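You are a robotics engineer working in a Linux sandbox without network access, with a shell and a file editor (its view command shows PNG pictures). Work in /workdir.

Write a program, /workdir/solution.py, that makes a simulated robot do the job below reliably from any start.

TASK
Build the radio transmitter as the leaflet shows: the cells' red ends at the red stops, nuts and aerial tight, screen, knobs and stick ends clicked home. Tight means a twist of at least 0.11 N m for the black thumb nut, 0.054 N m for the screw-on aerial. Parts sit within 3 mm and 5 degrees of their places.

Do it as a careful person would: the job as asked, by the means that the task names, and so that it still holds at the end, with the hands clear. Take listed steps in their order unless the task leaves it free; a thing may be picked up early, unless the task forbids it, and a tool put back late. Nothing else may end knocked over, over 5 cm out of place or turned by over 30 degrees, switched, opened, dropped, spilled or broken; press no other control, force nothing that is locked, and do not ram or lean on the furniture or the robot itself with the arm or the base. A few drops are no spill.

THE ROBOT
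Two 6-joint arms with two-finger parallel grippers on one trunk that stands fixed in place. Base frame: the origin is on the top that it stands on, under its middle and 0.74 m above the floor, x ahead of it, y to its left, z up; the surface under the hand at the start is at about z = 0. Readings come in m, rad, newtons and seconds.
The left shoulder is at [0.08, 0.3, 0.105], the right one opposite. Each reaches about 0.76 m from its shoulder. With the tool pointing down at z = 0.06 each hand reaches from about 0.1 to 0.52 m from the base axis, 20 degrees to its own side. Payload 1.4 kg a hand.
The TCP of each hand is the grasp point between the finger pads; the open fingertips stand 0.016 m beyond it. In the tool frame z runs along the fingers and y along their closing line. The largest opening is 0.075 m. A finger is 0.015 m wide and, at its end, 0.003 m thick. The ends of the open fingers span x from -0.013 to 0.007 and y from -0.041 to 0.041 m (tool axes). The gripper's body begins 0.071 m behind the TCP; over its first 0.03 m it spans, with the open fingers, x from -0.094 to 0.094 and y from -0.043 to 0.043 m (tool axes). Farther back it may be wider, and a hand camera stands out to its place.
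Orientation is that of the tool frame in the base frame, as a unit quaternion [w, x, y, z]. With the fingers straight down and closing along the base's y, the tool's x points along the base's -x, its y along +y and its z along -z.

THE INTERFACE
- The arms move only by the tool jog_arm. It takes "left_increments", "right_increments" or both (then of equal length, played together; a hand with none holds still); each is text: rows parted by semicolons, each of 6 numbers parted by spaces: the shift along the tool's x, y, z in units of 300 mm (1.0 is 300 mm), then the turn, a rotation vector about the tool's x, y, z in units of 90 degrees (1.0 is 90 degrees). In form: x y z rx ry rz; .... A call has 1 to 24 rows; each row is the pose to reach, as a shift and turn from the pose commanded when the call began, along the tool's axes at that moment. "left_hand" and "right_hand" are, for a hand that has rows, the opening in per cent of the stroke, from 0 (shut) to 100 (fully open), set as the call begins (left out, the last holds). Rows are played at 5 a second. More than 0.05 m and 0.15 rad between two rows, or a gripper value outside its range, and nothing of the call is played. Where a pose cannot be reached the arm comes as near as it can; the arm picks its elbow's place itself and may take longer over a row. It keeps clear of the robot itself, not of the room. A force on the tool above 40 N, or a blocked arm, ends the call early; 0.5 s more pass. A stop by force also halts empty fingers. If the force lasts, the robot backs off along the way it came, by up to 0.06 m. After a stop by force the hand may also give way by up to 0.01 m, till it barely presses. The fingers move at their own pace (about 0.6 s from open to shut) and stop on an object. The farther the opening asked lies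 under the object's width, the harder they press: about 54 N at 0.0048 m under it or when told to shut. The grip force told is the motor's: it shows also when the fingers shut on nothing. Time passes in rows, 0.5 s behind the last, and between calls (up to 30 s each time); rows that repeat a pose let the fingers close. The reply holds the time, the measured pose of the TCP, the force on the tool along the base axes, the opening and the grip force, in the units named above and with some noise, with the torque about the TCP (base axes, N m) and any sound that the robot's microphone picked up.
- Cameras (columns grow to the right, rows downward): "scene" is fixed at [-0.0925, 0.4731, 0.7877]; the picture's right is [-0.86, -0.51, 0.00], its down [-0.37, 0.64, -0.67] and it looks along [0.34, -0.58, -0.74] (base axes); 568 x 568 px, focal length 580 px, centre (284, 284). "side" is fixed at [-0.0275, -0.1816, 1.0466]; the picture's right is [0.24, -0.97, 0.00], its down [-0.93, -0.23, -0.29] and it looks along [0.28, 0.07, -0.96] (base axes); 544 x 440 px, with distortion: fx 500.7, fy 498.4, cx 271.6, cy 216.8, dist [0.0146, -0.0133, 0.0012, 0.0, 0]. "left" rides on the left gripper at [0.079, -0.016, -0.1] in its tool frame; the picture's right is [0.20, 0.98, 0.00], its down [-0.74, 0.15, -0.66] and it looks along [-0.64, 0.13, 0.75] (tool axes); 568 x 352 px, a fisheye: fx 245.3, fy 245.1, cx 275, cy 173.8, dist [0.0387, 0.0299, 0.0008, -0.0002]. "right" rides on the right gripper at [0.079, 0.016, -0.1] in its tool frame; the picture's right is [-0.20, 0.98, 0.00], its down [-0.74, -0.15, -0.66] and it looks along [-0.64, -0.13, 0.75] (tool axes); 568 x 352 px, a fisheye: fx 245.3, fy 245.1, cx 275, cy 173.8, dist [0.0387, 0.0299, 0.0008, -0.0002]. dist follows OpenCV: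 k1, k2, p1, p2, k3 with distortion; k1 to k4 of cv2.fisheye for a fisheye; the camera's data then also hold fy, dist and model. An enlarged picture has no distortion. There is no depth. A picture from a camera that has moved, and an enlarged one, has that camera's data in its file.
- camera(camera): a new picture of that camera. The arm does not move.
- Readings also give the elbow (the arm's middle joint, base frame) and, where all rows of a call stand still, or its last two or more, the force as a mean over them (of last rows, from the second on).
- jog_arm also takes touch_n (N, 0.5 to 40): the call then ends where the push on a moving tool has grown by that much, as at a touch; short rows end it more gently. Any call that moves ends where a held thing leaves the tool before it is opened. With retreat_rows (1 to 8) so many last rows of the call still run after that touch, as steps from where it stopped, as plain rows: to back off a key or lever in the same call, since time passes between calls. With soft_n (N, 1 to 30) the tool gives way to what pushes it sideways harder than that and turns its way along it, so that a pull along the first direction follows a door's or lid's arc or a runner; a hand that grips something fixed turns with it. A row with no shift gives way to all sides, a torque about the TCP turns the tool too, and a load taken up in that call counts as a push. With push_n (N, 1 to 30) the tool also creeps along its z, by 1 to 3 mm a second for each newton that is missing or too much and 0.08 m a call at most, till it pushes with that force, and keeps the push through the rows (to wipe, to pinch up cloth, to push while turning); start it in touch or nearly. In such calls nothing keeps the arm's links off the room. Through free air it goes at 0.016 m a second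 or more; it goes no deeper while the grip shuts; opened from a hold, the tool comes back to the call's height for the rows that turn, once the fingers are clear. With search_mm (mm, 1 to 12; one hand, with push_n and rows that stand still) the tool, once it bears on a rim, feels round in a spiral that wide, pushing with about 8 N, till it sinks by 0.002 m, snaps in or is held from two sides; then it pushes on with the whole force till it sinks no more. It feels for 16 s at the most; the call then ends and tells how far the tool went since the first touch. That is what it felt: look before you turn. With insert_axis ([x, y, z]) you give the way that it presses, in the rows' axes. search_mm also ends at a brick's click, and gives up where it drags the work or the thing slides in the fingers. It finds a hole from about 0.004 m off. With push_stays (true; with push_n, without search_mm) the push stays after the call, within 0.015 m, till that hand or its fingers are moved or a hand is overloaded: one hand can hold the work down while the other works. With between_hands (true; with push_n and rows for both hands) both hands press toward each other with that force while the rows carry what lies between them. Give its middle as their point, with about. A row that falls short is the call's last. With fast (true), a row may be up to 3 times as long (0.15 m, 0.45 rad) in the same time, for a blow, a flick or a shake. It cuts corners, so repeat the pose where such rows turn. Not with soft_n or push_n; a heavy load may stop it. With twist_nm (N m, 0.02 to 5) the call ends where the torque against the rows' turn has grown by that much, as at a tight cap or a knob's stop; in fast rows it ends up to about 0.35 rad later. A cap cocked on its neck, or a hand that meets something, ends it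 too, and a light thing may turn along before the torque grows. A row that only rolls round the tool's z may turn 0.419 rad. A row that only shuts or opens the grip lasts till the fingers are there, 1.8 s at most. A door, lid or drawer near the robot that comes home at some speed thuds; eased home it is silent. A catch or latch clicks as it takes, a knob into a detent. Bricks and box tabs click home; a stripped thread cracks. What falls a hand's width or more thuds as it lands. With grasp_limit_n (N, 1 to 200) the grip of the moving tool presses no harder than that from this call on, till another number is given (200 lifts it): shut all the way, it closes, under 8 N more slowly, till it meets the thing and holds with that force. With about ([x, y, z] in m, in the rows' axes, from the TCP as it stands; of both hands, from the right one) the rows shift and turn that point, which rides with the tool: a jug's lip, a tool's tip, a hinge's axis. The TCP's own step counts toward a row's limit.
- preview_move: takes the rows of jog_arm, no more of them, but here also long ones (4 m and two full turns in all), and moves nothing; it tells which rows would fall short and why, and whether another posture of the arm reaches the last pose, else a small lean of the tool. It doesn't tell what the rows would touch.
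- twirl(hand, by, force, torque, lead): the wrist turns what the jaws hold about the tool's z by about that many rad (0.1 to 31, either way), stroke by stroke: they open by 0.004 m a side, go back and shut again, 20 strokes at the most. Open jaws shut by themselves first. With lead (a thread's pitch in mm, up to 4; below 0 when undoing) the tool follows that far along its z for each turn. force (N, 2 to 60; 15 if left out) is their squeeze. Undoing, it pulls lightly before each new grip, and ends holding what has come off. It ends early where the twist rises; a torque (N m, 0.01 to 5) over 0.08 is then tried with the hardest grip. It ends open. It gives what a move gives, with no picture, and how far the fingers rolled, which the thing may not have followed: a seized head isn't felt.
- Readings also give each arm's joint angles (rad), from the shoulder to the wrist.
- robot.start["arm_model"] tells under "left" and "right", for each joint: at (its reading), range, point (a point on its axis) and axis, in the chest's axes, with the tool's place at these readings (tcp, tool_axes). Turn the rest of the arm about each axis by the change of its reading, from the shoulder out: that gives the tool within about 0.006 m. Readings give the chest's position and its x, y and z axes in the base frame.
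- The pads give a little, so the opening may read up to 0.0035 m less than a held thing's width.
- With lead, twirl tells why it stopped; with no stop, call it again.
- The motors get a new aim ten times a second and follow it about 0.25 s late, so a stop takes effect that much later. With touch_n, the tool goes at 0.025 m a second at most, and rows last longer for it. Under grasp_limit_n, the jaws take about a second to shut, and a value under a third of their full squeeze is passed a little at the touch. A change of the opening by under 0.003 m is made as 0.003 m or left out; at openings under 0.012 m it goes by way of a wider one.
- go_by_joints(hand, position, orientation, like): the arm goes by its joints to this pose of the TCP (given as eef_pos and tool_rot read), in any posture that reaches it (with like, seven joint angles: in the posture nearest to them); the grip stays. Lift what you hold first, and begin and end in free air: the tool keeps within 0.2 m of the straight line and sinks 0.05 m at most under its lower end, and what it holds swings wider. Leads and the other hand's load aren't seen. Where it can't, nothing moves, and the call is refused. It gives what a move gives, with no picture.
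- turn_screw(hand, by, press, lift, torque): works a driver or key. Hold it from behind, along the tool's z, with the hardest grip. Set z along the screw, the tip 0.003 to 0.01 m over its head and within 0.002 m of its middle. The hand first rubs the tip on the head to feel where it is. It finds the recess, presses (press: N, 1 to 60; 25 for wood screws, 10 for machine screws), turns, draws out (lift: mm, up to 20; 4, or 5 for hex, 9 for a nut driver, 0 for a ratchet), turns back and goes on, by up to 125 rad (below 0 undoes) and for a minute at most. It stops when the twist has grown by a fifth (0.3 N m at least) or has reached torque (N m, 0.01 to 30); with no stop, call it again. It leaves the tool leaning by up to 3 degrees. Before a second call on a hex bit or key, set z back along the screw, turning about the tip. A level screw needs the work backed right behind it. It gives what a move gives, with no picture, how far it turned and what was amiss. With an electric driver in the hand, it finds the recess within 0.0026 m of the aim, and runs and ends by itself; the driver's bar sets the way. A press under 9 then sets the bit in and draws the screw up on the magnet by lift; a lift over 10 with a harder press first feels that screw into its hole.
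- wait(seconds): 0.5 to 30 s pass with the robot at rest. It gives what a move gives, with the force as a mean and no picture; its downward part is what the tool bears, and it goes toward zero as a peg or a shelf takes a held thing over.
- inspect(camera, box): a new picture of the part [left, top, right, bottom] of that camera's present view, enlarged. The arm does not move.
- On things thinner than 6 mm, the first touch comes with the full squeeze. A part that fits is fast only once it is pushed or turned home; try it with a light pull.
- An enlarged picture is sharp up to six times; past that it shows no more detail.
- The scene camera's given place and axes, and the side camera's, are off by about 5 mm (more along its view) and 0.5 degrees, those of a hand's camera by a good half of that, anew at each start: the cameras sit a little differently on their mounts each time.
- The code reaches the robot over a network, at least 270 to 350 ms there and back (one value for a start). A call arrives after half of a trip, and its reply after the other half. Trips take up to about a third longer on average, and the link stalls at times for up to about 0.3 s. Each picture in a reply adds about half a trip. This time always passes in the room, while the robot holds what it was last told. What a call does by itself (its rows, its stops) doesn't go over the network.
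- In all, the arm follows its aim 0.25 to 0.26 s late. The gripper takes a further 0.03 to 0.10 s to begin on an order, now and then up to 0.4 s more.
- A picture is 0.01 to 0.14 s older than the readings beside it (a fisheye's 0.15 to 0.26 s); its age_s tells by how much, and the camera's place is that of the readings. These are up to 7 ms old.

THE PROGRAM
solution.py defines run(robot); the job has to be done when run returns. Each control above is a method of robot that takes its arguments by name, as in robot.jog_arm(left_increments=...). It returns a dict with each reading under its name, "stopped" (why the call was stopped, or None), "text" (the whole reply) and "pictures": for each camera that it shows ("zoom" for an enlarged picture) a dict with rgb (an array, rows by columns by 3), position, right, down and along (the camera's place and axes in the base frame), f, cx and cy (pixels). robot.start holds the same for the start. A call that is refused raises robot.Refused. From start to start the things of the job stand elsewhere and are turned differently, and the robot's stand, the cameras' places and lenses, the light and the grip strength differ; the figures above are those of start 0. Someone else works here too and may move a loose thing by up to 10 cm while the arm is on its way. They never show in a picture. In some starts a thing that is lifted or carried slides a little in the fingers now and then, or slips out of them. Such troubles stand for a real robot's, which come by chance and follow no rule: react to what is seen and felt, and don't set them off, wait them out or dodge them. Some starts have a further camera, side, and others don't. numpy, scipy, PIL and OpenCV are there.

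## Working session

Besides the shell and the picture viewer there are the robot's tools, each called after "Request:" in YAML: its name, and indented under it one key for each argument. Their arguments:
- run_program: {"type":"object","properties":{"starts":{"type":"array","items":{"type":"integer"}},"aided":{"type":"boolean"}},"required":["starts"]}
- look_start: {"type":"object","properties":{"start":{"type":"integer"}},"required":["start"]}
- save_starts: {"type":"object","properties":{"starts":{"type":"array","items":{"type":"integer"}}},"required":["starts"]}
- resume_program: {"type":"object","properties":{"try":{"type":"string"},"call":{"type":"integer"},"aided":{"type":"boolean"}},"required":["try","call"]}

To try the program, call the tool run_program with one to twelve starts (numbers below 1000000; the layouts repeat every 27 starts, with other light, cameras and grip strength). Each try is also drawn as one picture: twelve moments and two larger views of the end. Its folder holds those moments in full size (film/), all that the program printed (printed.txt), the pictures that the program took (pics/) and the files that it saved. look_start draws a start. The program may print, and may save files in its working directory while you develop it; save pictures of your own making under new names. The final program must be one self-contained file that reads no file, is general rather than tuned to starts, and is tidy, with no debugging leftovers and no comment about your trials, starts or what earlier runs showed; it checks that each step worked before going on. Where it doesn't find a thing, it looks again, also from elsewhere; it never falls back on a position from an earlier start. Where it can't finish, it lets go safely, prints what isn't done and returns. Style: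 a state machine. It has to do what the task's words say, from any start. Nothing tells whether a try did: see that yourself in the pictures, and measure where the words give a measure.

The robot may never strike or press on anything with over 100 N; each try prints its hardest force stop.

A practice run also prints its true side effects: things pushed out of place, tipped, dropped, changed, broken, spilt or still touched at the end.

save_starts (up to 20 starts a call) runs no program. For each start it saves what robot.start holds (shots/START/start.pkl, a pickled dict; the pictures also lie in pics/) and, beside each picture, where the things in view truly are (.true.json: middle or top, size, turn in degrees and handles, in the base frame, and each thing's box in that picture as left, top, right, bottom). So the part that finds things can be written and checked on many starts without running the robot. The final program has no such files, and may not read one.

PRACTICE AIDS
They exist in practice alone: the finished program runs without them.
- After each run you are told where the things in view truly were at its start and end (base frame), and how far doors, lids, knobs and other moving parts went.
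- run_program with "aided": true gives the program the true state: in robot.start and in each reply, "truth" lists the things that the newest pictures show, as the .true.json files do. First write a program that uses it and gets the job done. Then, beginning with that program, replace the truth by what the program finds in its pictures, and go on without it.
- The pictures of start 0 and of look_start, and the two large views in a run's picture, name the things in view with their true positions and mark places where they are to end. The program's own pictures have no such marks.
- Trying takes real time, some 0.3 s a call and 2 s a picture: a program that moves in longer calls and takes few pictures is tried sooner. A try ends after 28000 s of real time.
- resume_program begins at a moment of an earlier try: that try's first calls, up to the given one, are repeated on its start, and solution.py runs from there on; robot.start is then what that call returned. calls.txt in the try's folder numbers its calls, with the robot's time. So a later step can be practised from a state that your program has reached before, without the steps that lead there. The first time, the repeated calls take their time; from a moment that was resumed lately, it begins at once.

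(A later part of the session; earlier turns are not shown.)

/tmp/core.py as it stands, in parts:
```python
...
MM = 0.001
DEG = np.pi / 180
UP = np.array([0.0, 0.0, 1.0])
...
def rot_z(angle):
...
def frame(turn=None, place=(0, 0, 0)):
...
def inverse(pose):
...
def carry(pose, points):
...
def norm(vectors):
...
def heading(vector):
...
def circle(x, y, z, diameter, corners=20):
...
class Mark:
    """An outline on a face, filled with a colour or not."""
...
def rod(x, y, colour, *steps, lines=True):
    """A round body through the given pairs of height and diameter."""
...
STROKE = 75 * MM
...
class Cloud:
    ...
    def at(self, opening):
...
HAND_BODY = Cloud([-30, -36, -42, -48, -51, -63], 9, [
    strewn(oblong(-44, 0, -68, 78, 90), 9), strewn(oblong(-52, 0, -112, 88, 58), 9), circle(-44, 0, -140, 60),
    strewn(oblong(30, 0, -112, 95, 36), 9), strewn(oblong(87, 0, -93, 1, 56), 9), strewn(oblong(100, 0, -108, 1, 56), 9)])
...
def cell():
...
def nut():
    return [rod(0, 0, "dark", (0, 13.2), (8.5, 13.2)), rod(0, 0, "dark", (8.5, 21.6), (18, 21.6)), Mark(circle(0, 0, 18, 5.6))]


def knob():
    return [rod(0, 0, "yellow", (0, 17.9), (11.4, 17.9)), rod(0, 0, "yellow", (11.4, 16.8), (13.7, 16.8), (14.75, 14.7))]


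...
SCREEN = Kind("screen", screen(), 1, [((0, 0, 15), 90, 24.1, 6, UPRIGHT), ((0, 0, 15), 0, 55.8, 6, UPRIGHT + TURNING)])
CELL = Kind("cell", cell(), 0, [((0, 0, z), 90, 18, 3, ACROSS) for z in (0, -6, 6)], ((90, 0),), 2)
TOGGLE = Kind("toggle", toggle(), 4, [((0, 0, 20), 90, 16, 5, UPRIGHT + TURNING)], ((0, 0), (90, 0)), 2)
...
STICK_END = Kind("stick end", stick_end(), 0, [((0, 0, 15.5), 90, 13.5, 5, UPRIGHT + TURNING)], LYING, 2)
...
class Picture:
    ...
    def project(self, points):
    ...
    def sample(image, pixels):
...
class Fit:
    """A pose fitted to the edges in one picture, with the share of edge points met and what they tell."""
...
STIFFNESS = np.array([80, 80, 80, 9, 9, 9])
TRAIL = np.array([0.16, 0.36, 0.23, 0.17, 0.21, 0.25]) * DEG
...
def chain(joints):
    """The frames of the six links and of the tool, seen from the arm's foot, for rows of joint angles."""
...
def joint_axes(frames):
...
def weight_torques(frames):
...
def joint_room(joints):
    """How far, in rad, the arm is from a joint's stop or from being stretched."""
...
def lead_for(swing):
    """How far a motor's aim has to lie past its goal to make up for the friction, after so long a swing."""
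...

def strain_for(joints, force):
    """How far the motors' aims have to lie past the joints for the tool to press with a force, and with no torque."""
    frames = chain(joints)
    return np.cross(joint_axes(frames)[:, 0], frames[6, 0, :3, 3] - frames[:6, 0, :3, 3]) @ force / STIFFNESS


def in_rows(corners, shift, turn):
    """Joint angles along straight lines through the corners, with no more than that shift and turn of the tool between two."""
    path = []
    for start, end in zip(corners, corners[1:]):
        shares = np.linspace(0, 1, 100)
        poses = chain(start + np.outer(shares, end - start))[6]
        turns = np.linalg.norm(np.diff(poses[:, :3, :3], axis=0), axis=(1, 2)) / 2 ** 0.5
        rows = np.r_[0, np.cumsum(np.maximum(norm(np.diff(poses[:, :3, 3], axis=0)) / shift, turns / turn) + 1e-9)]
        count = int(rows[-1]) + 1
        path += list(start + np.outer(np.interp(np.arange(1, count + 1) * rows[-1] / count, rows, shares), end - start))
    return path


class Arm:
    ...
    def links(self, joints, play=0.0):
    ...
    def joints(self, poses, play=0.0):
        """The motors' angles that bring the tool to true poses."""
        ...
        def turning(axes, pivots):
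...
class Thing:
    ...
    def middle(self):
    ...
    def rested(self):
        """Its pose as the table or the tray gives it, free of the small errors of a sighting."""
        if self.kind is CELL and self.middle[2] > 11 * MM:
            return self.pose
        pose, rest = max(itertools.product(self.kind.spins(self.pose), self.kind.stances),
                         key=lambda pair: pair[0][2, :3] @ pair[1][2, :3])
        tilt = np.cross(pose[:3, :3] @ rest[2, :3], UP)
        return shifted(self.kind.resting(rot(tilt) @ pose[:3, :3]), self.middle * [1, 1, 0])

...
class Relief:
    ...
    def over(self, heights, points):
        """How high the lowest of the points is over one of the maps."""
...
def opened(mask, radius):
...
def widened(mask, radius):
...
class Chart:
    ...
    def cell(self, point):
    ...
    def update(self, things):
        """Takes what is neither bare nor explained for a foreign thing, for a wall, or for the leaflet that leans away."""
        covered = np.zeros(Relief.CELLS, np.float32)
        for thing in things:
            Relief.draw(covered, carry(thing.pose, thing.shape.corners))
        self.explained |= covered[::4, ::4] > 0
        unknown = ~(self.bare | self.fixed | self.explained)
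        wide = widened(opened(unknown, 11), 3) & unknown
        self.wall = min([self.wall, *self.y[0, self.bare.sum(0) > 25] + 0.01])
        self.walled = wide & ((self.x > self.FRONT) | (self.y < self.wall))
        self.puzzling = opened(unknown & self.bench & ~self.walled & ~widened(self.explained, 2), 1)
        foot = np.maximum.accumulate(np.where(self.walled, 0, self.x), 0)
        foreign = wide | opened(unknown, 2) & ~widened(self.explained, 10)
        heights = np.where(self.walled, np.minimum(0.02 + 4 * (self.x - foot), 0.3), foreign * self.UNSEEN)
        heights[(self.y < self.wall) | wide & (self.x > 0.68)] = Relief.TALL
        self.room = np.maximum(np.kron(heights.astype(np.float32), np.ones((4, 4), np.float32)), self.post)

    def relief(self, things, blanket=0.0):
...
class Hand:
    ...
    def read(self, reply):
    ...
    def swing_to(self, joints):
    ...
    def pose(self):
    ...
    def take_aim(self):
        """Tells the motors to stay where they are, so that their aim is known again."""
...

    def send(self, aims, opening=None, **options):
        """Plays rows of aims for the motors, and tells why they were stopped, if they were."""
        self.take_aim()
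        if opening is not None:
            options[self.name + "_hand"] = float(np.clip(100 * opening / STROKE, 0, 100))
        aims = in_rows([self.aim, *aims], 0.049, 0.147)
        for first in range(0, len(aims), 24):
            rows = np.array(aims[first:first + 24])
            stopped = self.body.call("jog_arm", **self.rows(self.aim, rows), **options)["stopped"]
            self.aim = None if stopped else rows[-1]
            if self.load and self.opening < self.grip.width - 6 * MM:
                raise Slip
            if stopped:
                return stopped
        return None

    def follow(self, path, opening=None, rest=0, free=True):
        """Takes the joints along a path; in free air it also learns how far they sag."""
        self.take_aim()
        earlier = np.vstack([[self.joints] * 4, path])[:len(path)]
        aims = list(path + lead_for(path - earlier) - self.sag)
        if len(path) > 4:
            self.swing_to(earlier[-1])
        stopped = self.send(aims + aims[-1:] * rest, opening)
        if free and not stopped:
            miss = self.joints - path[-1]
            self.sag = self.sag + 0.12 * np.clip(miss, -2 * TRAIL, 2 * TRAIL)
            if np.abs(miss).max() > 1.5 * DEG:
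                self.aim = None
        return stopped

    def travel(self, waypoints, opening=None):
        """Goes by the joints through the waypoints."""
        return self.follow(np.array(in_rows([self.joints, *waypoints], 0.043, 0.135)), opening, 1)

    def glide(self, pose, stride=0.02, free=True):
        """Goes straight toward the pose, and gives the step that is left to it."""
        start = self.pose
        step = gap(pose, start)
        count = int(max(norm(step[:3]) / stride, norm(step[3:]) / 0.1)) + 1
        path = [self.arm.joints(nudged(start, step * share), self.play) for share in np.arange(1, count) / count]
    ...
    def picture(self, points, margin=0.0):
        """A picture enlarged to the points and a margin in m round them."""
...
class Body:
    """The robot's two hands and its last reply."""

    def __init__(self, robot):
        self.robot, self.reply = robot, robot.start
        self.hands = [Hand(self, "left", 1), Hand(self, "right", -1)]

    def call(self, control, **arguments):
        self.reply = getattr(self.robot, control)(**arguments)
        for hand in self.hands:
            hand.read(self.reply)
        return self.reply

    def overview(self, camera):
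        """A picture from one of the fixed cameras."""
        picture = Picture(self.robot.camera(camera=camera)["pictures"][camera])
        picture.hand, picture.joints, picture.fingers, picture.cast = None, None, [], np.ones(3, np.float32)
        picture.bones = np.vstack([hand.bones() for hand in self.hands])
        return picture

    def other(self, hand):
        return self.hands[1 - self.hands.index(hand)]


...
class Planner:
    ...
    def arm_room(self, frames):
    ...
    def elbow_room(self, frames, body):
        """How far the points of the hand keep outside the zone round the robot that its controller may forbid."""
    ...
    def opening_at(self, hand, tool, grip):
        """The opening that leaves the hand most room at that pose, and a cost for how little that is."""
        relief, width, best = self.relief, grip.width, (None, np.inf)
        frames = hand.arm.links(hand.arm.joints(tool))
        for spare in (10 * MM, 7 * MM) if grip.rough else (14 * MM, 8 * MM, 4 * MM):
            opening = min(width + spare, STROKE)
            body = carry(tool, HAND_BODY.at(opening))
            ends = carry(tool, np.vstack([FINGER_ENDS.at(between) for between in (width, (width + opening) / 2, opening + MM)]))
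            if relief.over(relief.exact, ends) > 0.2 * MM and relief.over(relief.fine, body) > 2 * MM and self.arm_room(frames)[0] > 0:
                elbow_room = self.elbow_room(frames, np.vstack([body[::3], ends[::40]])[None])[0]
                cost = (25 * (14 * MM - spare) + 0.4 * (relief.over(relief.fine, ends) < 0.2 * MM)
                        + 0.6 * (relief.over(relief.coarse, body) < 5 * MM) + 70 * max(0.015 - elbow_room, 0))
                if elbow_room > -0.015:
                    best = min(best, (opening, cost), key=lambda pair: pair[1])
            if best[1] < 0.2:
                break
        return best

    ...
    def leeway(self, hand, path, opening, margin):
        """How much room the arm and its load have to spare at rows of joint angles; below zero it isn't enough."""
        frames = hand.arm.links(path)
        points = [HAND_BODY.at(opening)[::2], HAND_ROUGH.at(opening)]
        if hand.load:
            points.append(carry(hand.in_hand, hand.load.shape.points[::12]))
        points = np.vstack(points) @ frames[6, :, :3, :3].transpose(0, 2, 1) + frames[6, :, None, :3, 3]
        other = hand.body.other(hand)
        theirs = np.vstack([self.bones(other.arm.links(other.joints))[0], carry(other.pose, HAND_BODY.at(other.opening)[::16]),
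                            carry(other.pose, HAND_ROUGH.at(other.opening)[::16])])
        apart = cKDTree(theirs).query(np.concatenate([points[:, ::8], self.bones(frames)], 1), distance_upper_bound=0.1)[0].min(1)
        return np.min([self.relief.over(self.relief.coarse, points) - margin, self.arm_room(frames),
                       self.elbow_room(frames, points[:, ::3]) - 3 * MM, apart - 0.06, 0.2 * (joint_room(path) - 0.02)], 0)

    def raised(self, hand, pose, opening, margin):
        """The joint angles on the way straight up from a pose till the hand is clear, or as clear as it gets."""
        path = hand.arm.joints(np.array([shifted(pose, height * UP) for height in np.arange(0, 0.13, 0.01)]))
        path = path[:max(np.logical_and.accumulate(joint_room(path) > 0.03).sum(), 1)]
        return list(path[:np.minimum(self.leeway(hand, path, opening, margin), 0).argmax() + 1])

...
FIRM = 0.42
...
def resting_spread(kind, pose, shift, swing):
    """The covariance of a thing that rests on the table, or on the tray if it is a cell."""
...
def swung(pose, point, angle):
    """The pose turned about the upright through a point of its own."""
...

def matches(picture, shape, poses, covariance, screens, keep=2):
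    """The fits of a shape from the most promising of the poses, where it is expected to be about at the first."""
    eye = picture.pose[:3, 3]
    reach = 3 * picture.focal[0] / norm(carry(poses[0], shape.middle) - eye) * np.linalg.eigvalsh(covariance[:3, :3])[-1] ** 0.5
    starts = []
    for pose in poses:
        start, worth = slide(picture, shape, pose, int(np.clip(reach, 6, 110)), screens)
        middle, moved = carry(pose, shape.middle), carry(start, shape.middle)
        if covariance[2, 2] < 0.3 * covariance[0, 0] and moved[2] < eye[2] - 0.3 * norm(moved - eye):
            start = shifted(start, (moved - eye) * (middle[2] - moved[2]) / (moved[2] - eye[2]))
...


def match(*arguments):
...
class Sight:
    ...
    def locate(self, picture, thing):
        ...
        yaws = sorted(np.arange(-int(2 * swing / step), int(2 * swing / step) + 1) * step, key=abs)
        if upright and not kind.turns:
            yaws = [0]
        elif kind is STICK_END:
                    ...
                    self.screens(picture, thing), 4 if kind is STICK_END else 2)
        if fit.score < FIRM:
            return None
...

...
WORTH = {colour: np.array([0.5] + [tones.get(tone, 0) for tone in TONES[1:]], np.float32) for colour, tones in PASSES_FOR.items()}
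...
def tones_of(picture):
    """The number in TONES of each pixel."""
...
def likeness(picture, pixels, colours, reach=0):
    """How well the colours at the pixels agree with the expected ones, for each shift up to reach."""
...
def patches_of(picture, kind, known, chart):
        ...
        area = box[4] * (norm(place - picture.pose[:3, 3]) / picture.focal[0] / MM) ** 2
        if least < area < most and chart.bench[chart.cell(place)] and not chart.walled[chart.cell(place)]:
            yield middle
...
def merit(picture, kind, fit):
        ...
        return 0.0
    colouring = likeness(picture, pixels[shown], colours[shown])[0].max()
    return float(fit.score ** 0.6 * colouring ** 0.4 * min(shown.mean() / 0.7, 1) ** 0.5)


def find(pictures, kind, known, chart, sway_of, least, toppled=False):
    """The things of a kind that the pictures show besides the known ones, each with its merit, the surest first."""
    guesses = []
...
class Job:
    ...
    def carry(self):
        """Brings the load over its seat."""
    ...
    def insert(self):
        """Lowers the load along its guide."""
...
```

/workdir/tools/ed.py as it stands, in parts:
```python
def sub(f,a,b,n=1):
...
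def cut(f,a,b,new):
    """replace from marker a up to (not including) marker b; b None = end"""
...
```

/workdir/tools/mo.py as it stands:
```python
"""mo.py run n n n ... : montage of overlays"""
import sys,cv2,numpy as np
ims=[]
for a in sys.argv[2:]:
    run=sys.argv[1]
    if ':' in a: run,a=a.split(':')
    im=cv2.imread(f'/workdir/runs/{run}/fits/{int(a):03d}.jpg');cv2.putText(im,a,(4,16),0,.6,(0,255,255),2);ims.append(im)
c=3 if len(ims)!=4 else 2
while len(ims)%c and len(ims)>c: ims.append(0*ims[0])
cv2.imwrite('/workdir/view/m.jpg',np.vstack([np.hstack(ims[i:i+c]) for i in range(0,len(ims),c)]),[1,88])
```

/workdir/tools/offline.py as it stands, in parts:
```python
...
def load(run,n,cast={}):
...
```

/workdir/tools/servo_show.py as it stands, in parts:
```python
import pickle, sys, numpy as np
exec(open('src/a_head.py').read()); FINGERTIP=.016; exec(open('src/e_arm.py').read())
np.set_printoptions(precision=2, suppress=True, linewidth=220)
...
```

```bash
cd /workdir; grep -h "heard" runs/01*/log.txt | sed 's/.*op [0-9.]* [0-9.]*//' | sort | uniq -c | sort -rn | head; grep -h STOP runs/01*/log.txt | sed 's/.*STOP//' | sed 's/[0-9.]\+/N/g' | sort | uniq -c | sort -rn | head; python - <<'E'
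import pickle
s=pickle.load(open('shots/0/start.pkl','rb'));print(s.keys())
E
grep -E "pressed|pushed|eased|lowered|rubbed|seen|== (insert)" runs/011_start15/log.txt | cut -c12-100 | awk '{printf "%s; ", $0}' | sed 's/real [0-9]* cpu [0-9]*//g; s/  */ /g' | cut -c1-2500
```

```text
      7   heard: snap
      1  stopped in row N (right hand): the torque grew by the amount asked; the commanded pose is now the measured one
      1  stopped in row N (right hand): the held thing left the tool; the commanded pose is now the measured one
      1  stopped in row N (left hand): the torque grew by the amount asked; the commanded pose is now the measured one
      1  fingers rolled: N | strokes: N | stopped: the arm has no room for the strokes
dict_keys(['stopped', 'text', 'time_s', 'left_eef_pos', 'left_tool_rot', 'left_force', 'left_torque', 'left_opening', 'left_grip_force', 'left_joint angles', 'left_elbow', 'right_eef_pos', 'right_tool_rot', 'right_force', 'right_torque', 'right_opening', 'right_grip_force', 'right_joint angles', 'right_elbow', 'chest position', 'chest axes', 'pictures', 'arm_model'])
 == insert board ; lowered 1.513; pressed 0.733; == insert screen ; lowered 3.052; pressed 3.078; pushed 8 2.534 [ 0.93 0.21 -2.53 -0.31 -0.15 -0.18]; pushed 16 2.059 [ 1.19 -0.01 -2.06 -0.51 -0.3 -0.16]; pushed 24 0.356 [ 1.47 -0.52 -0.36 -0.83 -0.47 -0.06]; eased 1.944; == insert cell ; lowered 4.602; == insert cell ; lowered 5.163; == insert toggle ; lowered 1.254; pressed -0.325; == insert toggle ; lowered 0.978; pressed 1.038; == insert module ; lowered 1.253; pressed 0.979; == insert red gimbal ; lowered 0.929; pressed 0.751; == insert blue gimbal ; lowered 1.295; pressed 0.792; == insert face shell ; lowered 0.938; pressed 0.664; == insert thumb nut ; lowered 5.08; pressed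 4.672; == insert thumb nut ; lowered 5.818; pressed 5.818; == insert knob ; lowered 1.507; pressed 1.327; pushed 8 0.847 [ 0.34 1.04 -0.85 0.15 -0.09 -0.28]; pushed 16 -0.562 [ 0.45 1.97 0.56 0.19 -0.25 -0.33]; eased -0.204; == insert knob ; lowered 0.894; pressed 0.111; pushed 8 -0.886 [-2.14 1.52 0.89 0.31 0.17 0.08]; pushed 16 -1.464 [-2.29 2.23 1.46 0.5 0.07 0.33]; pushed 24 -2.161 [-1.58 2.41 2.16 0.43 -0.29 0.28]; eased -1.634; == insert stick end ; lowered 6.097; pressed 3.0; pushed 8 -0.093 [-0.87 1.29 0.09 -0.25 0.03 0.2 ]; pushed 16 -1.51 [-0.7 1.62 1.51 -0.34 0.07 0.09]; eased -1.045; 
```

```bash
cd /workdir; export OMP_NUM_THREADS=1 OPENBLAS_NUM_THREADS=1; cp -r src /tmp/src_ctx6; PYTHONPATH=tools python - <<'E'
from ed import *
# ---- parts
sub('c_parts.py','for z in (0, -6, 6)]','for z in (0, -6, 6, -13, 13)]')
sub('c_parts.py','''rod(0, 0, "dark", (8.5, 21.6), (18, 21.6)), Mark(circle(0, 0, 18, 5.6))]''','''rod(0, 0, "dark", (8.5, 21.6), (18, 21.6)),
            Mark(circle(0, 0, 0, 5.6)), Mark(circle(0, 0, 18, 5.6))]''')
sub('c_parts.py','''(13.7, 16.8), (14.75, 14.7))]''','''(13.7, 16.8), (14.75, 14.7)),
            Mark(circle(0, 0, 0, 6.6), "dark")]''')
# ---- arm
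cut('e_arm.py','def strain_for','def in_rows','''def strain_for(joints, force):
    """How far the motors' aims have to lie past the joints for the tool to press with a force, and with no torque."""
    frames = chain(joints)
    torques = np.cross(joint_axes(frames), frames[6, :, :3, 3] - frames[:6, :, :3, 3]) @ force
    return (torques.T / STIFFNESS).reshape(np.shape(joints))


''')
# ---- world
sub('f_world.py','''        if self.kind is CELL and self.middle[2] > 11 * MM:
            return self.pose
''','''        if self.kind is CELL and self.middle[2] > 11 * MM or carry(self.pose, self.shape.corners)[:, 2].min() > 3 * MM:
            return self.pose
''')
sub('f_world.py','''        self.puzzling = opened(''','''        self.open = self.bench & widened(~self.walled, 9)
        self.puzzling = opened(''')
# ---- hand
cut('g_hand.py','    def send(','    def travel(','''    def send(self, aims, opening=None, **options):
        """Plays rows of aims for the motors, and tells why they were stopped, if they were."""
        self.take_aim()
        if opening is not None:
            options[self.name + "_hand"] = float(np.clip(100 * opening / STROKE, 0, 100))
        aims = in_rows([self.aim, *aims], 0.049, 0.42 if options.get("fast") else 0.147)
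        for first in range(0, len(aims), 24):
            rows = np.array(aims[first:first + 24])
            stopped = self.body.call("jog_arm", **self.rows(self.aim, rows), **options)["stopped"]
            self.aim = None if stopped else rows[-1]
            if self.load and self.opening < self.grip.width - 6 * MM:
                raise Slip
            if stopped:
                return stopped
        return None

    def aims_for(self, path, force=0.0):
        """The motors' aims that take the joints along a path while the tool bears down with a force, in N."""
        earlier = np.vstack([[self.joints] * 4, path])[:len(path)]
        if len(path) > 4:
            self.swing_to(earlier[-1])
        return list(path + lead_for(path - earlier) - self.sag + strain_for(path, -force * UP))

    def follow(self, path, opening=None, rest=0, free=True):
        """Takes the joints along a path; in free air it also learns how far they sag."""
        self.take_aim()
        aims = self.aims_for(path)
        stopped = self.send(aims + aims[-1:] * rest, opening)
        if free and not stopped:
            miss = self.joints - path[-1]
            self.sag = self.sag + 0.12 * np.clip(miss, -2 * TRAIL, 2 * TRAIL)
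            if np.abs(miss).max() > 1.5 * DEG:
                self.aim = None
        return stopped

    def stroke(self, path, opening, force=0.0, **options):
        """Opens or shuts the fingers, then takes the joints along a path."""
        self.take_aim()
        return self.send([self.aim] + self.aims_for(path, force), opening, **options)

''')
sub('g_hand.py','''        self.robot, self.reply = robot, robot.start
''','''        self.robot, self.reply, self.clicks = robot, robot.start, 0
''')
sub('g_hand.py','''        for hand in self.hands:
            hand.read(self.reply)
''','''        heard = self.reply["text"].partition("heard:")[2]
        self.clicks += "snap" in heard or "click" in heard
        for hand in self.hands:
            hand.read(self.reply)
''')
sub('g_hand.py','''"""The robot's two hands and its last reply."""''','''"""The robot's two hands, its last reply, and how many clicks it has heard."""''')
# ---- planner
sub('h_plan.py','''                cost = (25 * (14 * MM - spare) + 0.4 * (relief.over(relief.fine, ends) < 0.2 * MM)
                        + 0.6 * (relief.over(relief.coarse, body) < 5 * MM) + 70 * max(0.015 - elbow_room, 0))
                if elbow_room > -0.015:
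''','''                headroom = relief.over(relief.coarse, body)
                cost = (25 * (14 * MM - spare) + 0.4 * (relief.over(relief.fine, ends) < 0.2 * MM)
                        + 0.6 * (headroom < 5 * MM) + 70 * max(0.015 - elbow_room, 0))
                if elbow_room > -0.015 and headroom > -0.04:
''')
sub('h_plan.py','''                       self.elbow_room(frames, points[:, ::3]) - 3 * MM, apart''','''                       self.elbow_room(frames, points[:, ::3]) + 0.018 - 2 * min(margin, 0.01), apart''')
sub('h_plan.py','''    def raised(self,''','''    def turning(self, hand, part, grip, opening):
        """The postures of the longest clear stroke that turns a part clockwise about its axis, through the present one."""
        angles = np.arange(-30, 31) * 0.14
        path = hand.arm.joints(np.array([part @ frame(rot_z(-angle)) @ grip.pose for angle in angles]), hand.play)
        frames = hand.arm.links(path)
        body = HAND_BODY.at(opening) @ frames[6, :, :3, :3].transpose(0, 2, 1) + frames[6, :, None, :3, 3]
        room = np.min([self.relief.over(self.relief.fine, body), self.arm_room(frames), self.elbow_room(frames, body[:, ::3]) - 5 * MM], 0)
        clear = (room >= min(room[30], 0)) & (joint_room(path) > 0.035) & (np.abs(path[:, 5] - path[30, 5] - angles) < 1.5)
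        before, after = (np.logical_and.accumulate(side).sum() for side in (clear[29::-1], clear[31:]))
        return path[30 - before:31 + after]

    def raised(self,''')
# ---- look
sub('i_look.py','''def matches(''','''def by_grooves(picture, pose):
    """The pose of a lying stick end, turned end for end if its grooves show on the half that should be smooth."""
    angles = heading(carry(inverse(pose), picture.pose[:3, 3])) + np.linspace(-0.9, 0.9, 25)
    arcs = np.array([np.c_[6.4 * np.cos(angles), 6.4 * np.sin(angles), 0 * angles + z] for z in (3, 5, 7, 14, 16, 18)]) * MM
    tones = picture.sample(picture.tones, picture.project(carry(pose, arcs))).mean(2)
    smooth, grooved = np.abs(np.diff(tones, 2)).reshape(2, -1).mean(1)
    return pose if grooved > smooth else swung(pose, STICK_END.shape.middle, np.pi)


def matches(''')
cut('i_look.py','''        if upright and not kind.turns:''','''        if fit.score < FIRM:''','''        poses = [swung(thing.pose, thing.shape.middle, yaw) for yaw in (yaws if kind.turns or not upright else [0])]
        screens = self.screens(picture, thing)
        fit = match(picture, thing.shape, poses, covariance, screens)
        if kind is STICK_END and not upright:
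            fit = Fit(picture, thing.shape, by_grooves(picture, fit.pose), covariance, screens, (6, 4, 2, 2))
''')
# ---- finder
sub('j_find.py','''chart.bench[chart.cell(place)] and not chart.walled[chart.cell(place)]:''','''chart.open[chart.cell(place)]:''')
sub('j_find.py','''    colouring = likeness(picture, pixels[shown], colours[shown])[0].max()
''','''    colouring = likeness(picture, pixels[shown], colours[shown])[0].max()
    for colour in ("red", "blue", "green", "yellow"):
        own = shown & (colours == colour)
        if own.sum() >= 8:
            colouring *= min(0.1 + WORTH[colour][tones_of(picture)[v[own], u[own]]].mean() / 0.45, 1)
''')
E
cat src/[a-y]_*.py > /tmp/core.py; cat > /tmp/t.py <<'E'
import sys; sys.path.insert(0,'/workdir/tools')
from offline import *
for n in [141]+list(range(150,162)):
    p=load('011_start15',n);f=[f for f in p.d['fits'] if f[0]=='stick end'][0];p.pose=f[3]
    a=by_grooves(p,f[1]);fit=Fit(p,STICK_END.shape,a,resting_spread(STICK_END,a,.004,.3),p.fingers,(6,4,2,2));print(n,a is f[1],a[:3,2],'%.2f %.2f'%(f[2],fit.score),carry(fit.pose,STICK_END.shape.middle)*1e3)
E
python /tmp/t.py
```

```text
141 True [ 0.42 -0.91 -0.04] 0.64 0.67 [157.54 -71.75   4.91]
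150 False [ 0.99  0.11 -0.03] 0.70 0.69 [ 356.78 -288.89    8.12]
151 True [ 0.99  0.11 -0.05] 0.68 0.68 [ 349.29 -288.36    8.75]
152 False [ 0.99  0.11 -0.04] 0.69 0.63 [ 356.03 -288.75    8.23]
153 True [ 0.99  0.12 -0.08] 0.68 0.70 [ 355.49 -288.74    9.66]
154 False [ 0.99  0.12 -0.03] 0.68 0.62 [ 355.67 -288.63    8.6 ]
155 True [ 0.99  0.11 -0.06] 0.67 0.67 [ 348.99 -288.48    8.7 ]
156 False [ 0.99  0.12 -0.03] 0.67 0.66 [ 356.22 -289.11    8.14]
157 True [ 0.99  0.11 -0.05] 0.66 0.68 [ 349.37 -288.36    8.53]
158 False [ 0.99  0.11 -0.05] 0.70 0.63 [ 356.34 -288.58    8.37]
159 True [ 0.99  0.13 -0.08] 0.67 0.67 [ 355.68 -288.36    9.27]
160 False [ 0.99  0.11 -0.04] 0.69 0.65 [ 356.29 -288.79    7.93]
161 True [ 0.99  0.13 -0.08] 0.68 0.69 [ 355.66 -288.71    9.56]
```

```bash
cd /workdir; export OMP_NUM_THREADS=1 OPENBLAS_NUM_THREADS=1; cat > tools/acc.py <<'E'
"""acc.py run... : errors of the sightings of loose parts against the truth"""
import sys,glob,pickle; sys.path.insert(0,'/tmp')
from core import *
np.set_printoptions(precision=1,suppress=True,linewidth=200)
K={k.name:k for k in list(globals().values()) if isinstance(k,Kind)}
for run in sys.argv[1:]:
    E=[]
    for f in sorted(glob.glob(f'/workdir/runs/{run}/fits/*.pkl')):
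        d=pickle.load(open(f,'rb'))
        if d['state'][0]!='approach' or not d['truth']: continue
        for name,pose,score,_ in d['fits']:
            if name not in K or score<.45 or name=='aerial': continue
            m=carry(pose,K[name].shape.middle);t=min(d['truth'],key=lambda t:norm(np.array(t['centre'][:2])-m[:2]));e=(m-t['centre'])*1e3
            if norm(e[:2])>15: continue
            E.append(norm(e[:2]))
            if norm(e[:2])>2.2 and (len(E)<2 or abs(E[-1]-E[-2])>.5 and abs(E[-1]-E[max(len(E)-3,0)])>.5): print(run[-3:],f[-7:-4],d['hand'][0],name,e,'q',np.round(d['joints'],2).tolist(),'tq',weight_torques(chain(d['joints']))[0,3:].round(2).tolist())
    print(run,len(E),'median %.1f'%np.median(E))
E
python tools/acc.py 011_start15 011_start13 011_start10 011_start14
```

```text
t15 046 l board [ 8.9 -1.9 -0.3] q [0.65, 0.5, 1.36, 1.05, -0.22, -0.59] tq [0.3, 0.08, -0.0]
t15 051 l screen [ 5.1 -1.3  0.7] q [-0.65, 0.72, 1.02, 1.48, 0.01, -1.66] tq [-0.12, -0.07, -0.01]
t15 056 r cell [ 4.5  1.1 -2.4] q [0.93, -0.01, 1.99, 0.81, -0.16, -0.4] tq [0.5, 0.06, 0.0]
t15 070 r toggle [ 4.3  0.9 -0.8] q [1.2, -0.01, 1.98, 0.79, -0.12, -0.28] tq [0.52, 0.04, -0.0]
t15 075 l toggle [ 6.1 -2.8 -0.1] q [-0.38, 0.59, 1.22, 1.07, 0.13, 0.38] tq [0.35, -0.05, 0.0]
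t15 080 r module [ 3.7  0.8 -1.5] q [0.73, -0.34, 2.25, 1.2, -0.02, 0.95] tq [-0.0, 0.07, -0.0]
t15 089 l red gimbal [ 5.7 -1.9 -0.1] q [-0.5, 0.53, 1.33, 1.36, 0.0, -1.55] tq [-0.12, -0.07, -0.01]
t15 094 l blue gimbal [ 7.9 -1.2 -0.1] q [0.73, -0.19, 2.16, 0.99, -0.24, -0.72] tq [0.22, 0.09, -0.0]
t15 104 r thumb nut [ 4.7 -0.3 -1.5] q [0.31, 0.54, 1.28, 1.29, -0.01, 0.99] tq [0.02, 0.06, -0.0]
t15 114 l thumb nut [ 5.6 -0.3 -1.1] q [-1.08, 0.38, 1.56, 1.28, 0.01, -0.69] tq [-0.17, -0.05, -0.0]
t15 123 l knob [ 6.6 -1.8 -0.5] q [-0.52, 0.75, 0.96, 1.18, 0.18, 0.5] tq [0.33, -0.06, 0.0]
t15 141 r stick end [ 3.7  1.6 -1.8] q [0.75, -0.51, 2.51, 0.64, -0.79, -0.96] tq [0.66, 0.31, 0.0]
t15 155 r stick end [-6.  -0.5  1.7] q [-0.01, -0.64, 2.65, 0.2, -0.1, -0.1] tq [1.23, 0.03, 0.0]
t15 157 r stick end [-5.4 -0.4  1.4] q [-0.02, -0.63, 2.65, 0.2, -0.11, -0.1] tq [1.23, 0.03, 0.0]
011_start15 31 median 5.0
t13 064 r board [-6.8  4.4 -0.7] q [1.07, 0.73, 0.97, 1.29, -0.32, -1.2] tq [0.22, 0.12, 0.0]
t13 069 r screen [-3.9  4.5  0.5] q [0.28, 0.48, 1.38, 1.28, 0.01, -1.8] tq [0.02, -0.07, 0.0]
t13 074 r cell [-3.3  2.4 -0.6] q [-0.16, -0.34, 2.25, 1.19, 0.13, 1.2] tq [0.04, -0.01, 0.0]
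t13 078 r cell [-4.5  2.6 -0.9] q [0.97, 0.52, 1.32, 1.28, 0.01, 0.96] tq [-0.0, 0.05, -0.0]
t13 080 r cell [-5.5  2.6 -0.5] q [0.96, 0.54, 1.29, 1.3, 0.0, 0.97] tq [-0.03, 0.06, -0.0]
t13 095 r toggle [-1.2  3.5  2.3] q [-0.9, 0.39, 1.52, 1.22, 0.02, -0.62] tq [-0.04, -0.05, 0.0]
t13 100 r module [-4.   3.8 -0.3] q [0.27, 0.41, 1.5, 1.22, 0.01, -0.06] tq [-0.05, -0.01, 0.0]
011_start13 9 median 5.2
t10 048 l board [ 2.1 -2.6 -1.3] q [-0.48, 0.48, 1.39, 1.06, 0.26, 0.83] tq [0.3, -0.09, 0.0]
t10 069 l toggle [ 0.6 -2.6 -0.6] q [-0.73, 0.79, 0.87, 1.16, 0.14, 0.41] tq [0.44, -0.05, 0.0]
t10 098 l face shell [ 4.5 -1.8 -0.4] q [-0.09, 0.16, 1.83, 1.18, -0.01, 1.73] tq [-0.05, 0.07, 0.0]
011_start10 11 median 1.8
t14 039 l board [-1.6  3.3  0.9] q [1.03, 0.41, 1.5, 1.21, 0.01, -1.3] tq [0.02, -0.07, 0.0]
t14 054 r cell [ 1.2  2.5 -1. ] q [1.16, -0.22, 2.28, 1.03, 0.32, -1.79] tq [0.1, -0.24, -0.0]
011_start14 5 median 2.8
```

```bash
cd /workdir; export OMP_NUM_THREADS=1 OPENBLAS_NUM_THREADS=1; grep -A22 "== align face" runs/011_start15/log.txt | grep -E "pic|miss" | cut -c1-150;  python tools/mo.py 011_start10 100 011_start15:100 011_start15:101 && echo ok
```

```text
 373  648.5  pic 101 locate back shell True 0.822 moved [ 0.27  0.19 -0.16  0.    0.02 -0.23] z -0.2 tilt 0.17
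 373  648.5  pic 101 load face shell True 0.878 off [-0.2   0.19 -0.12 -0.12 -0.05 -0.05] 
 373  648.5 miss [  1.2   -0.96 -17.77  -0.19  -0.7   -0.11]
 375  650.3  pic 102 locate back shell True 0.783 moved [ 0.34 -0.    0.07  0.05  0.01 -0.03] z -0.1 tilt 0.22
 375  650.3  pic 102 load face shell True 0.882 off [-0.21  0.19 -0.12 -0.07 -0.07 -0.06] 
 375  650.3 miss [ 1.43 -0.4   0.55 -0.18 -0.25 -0.06]
ok
```

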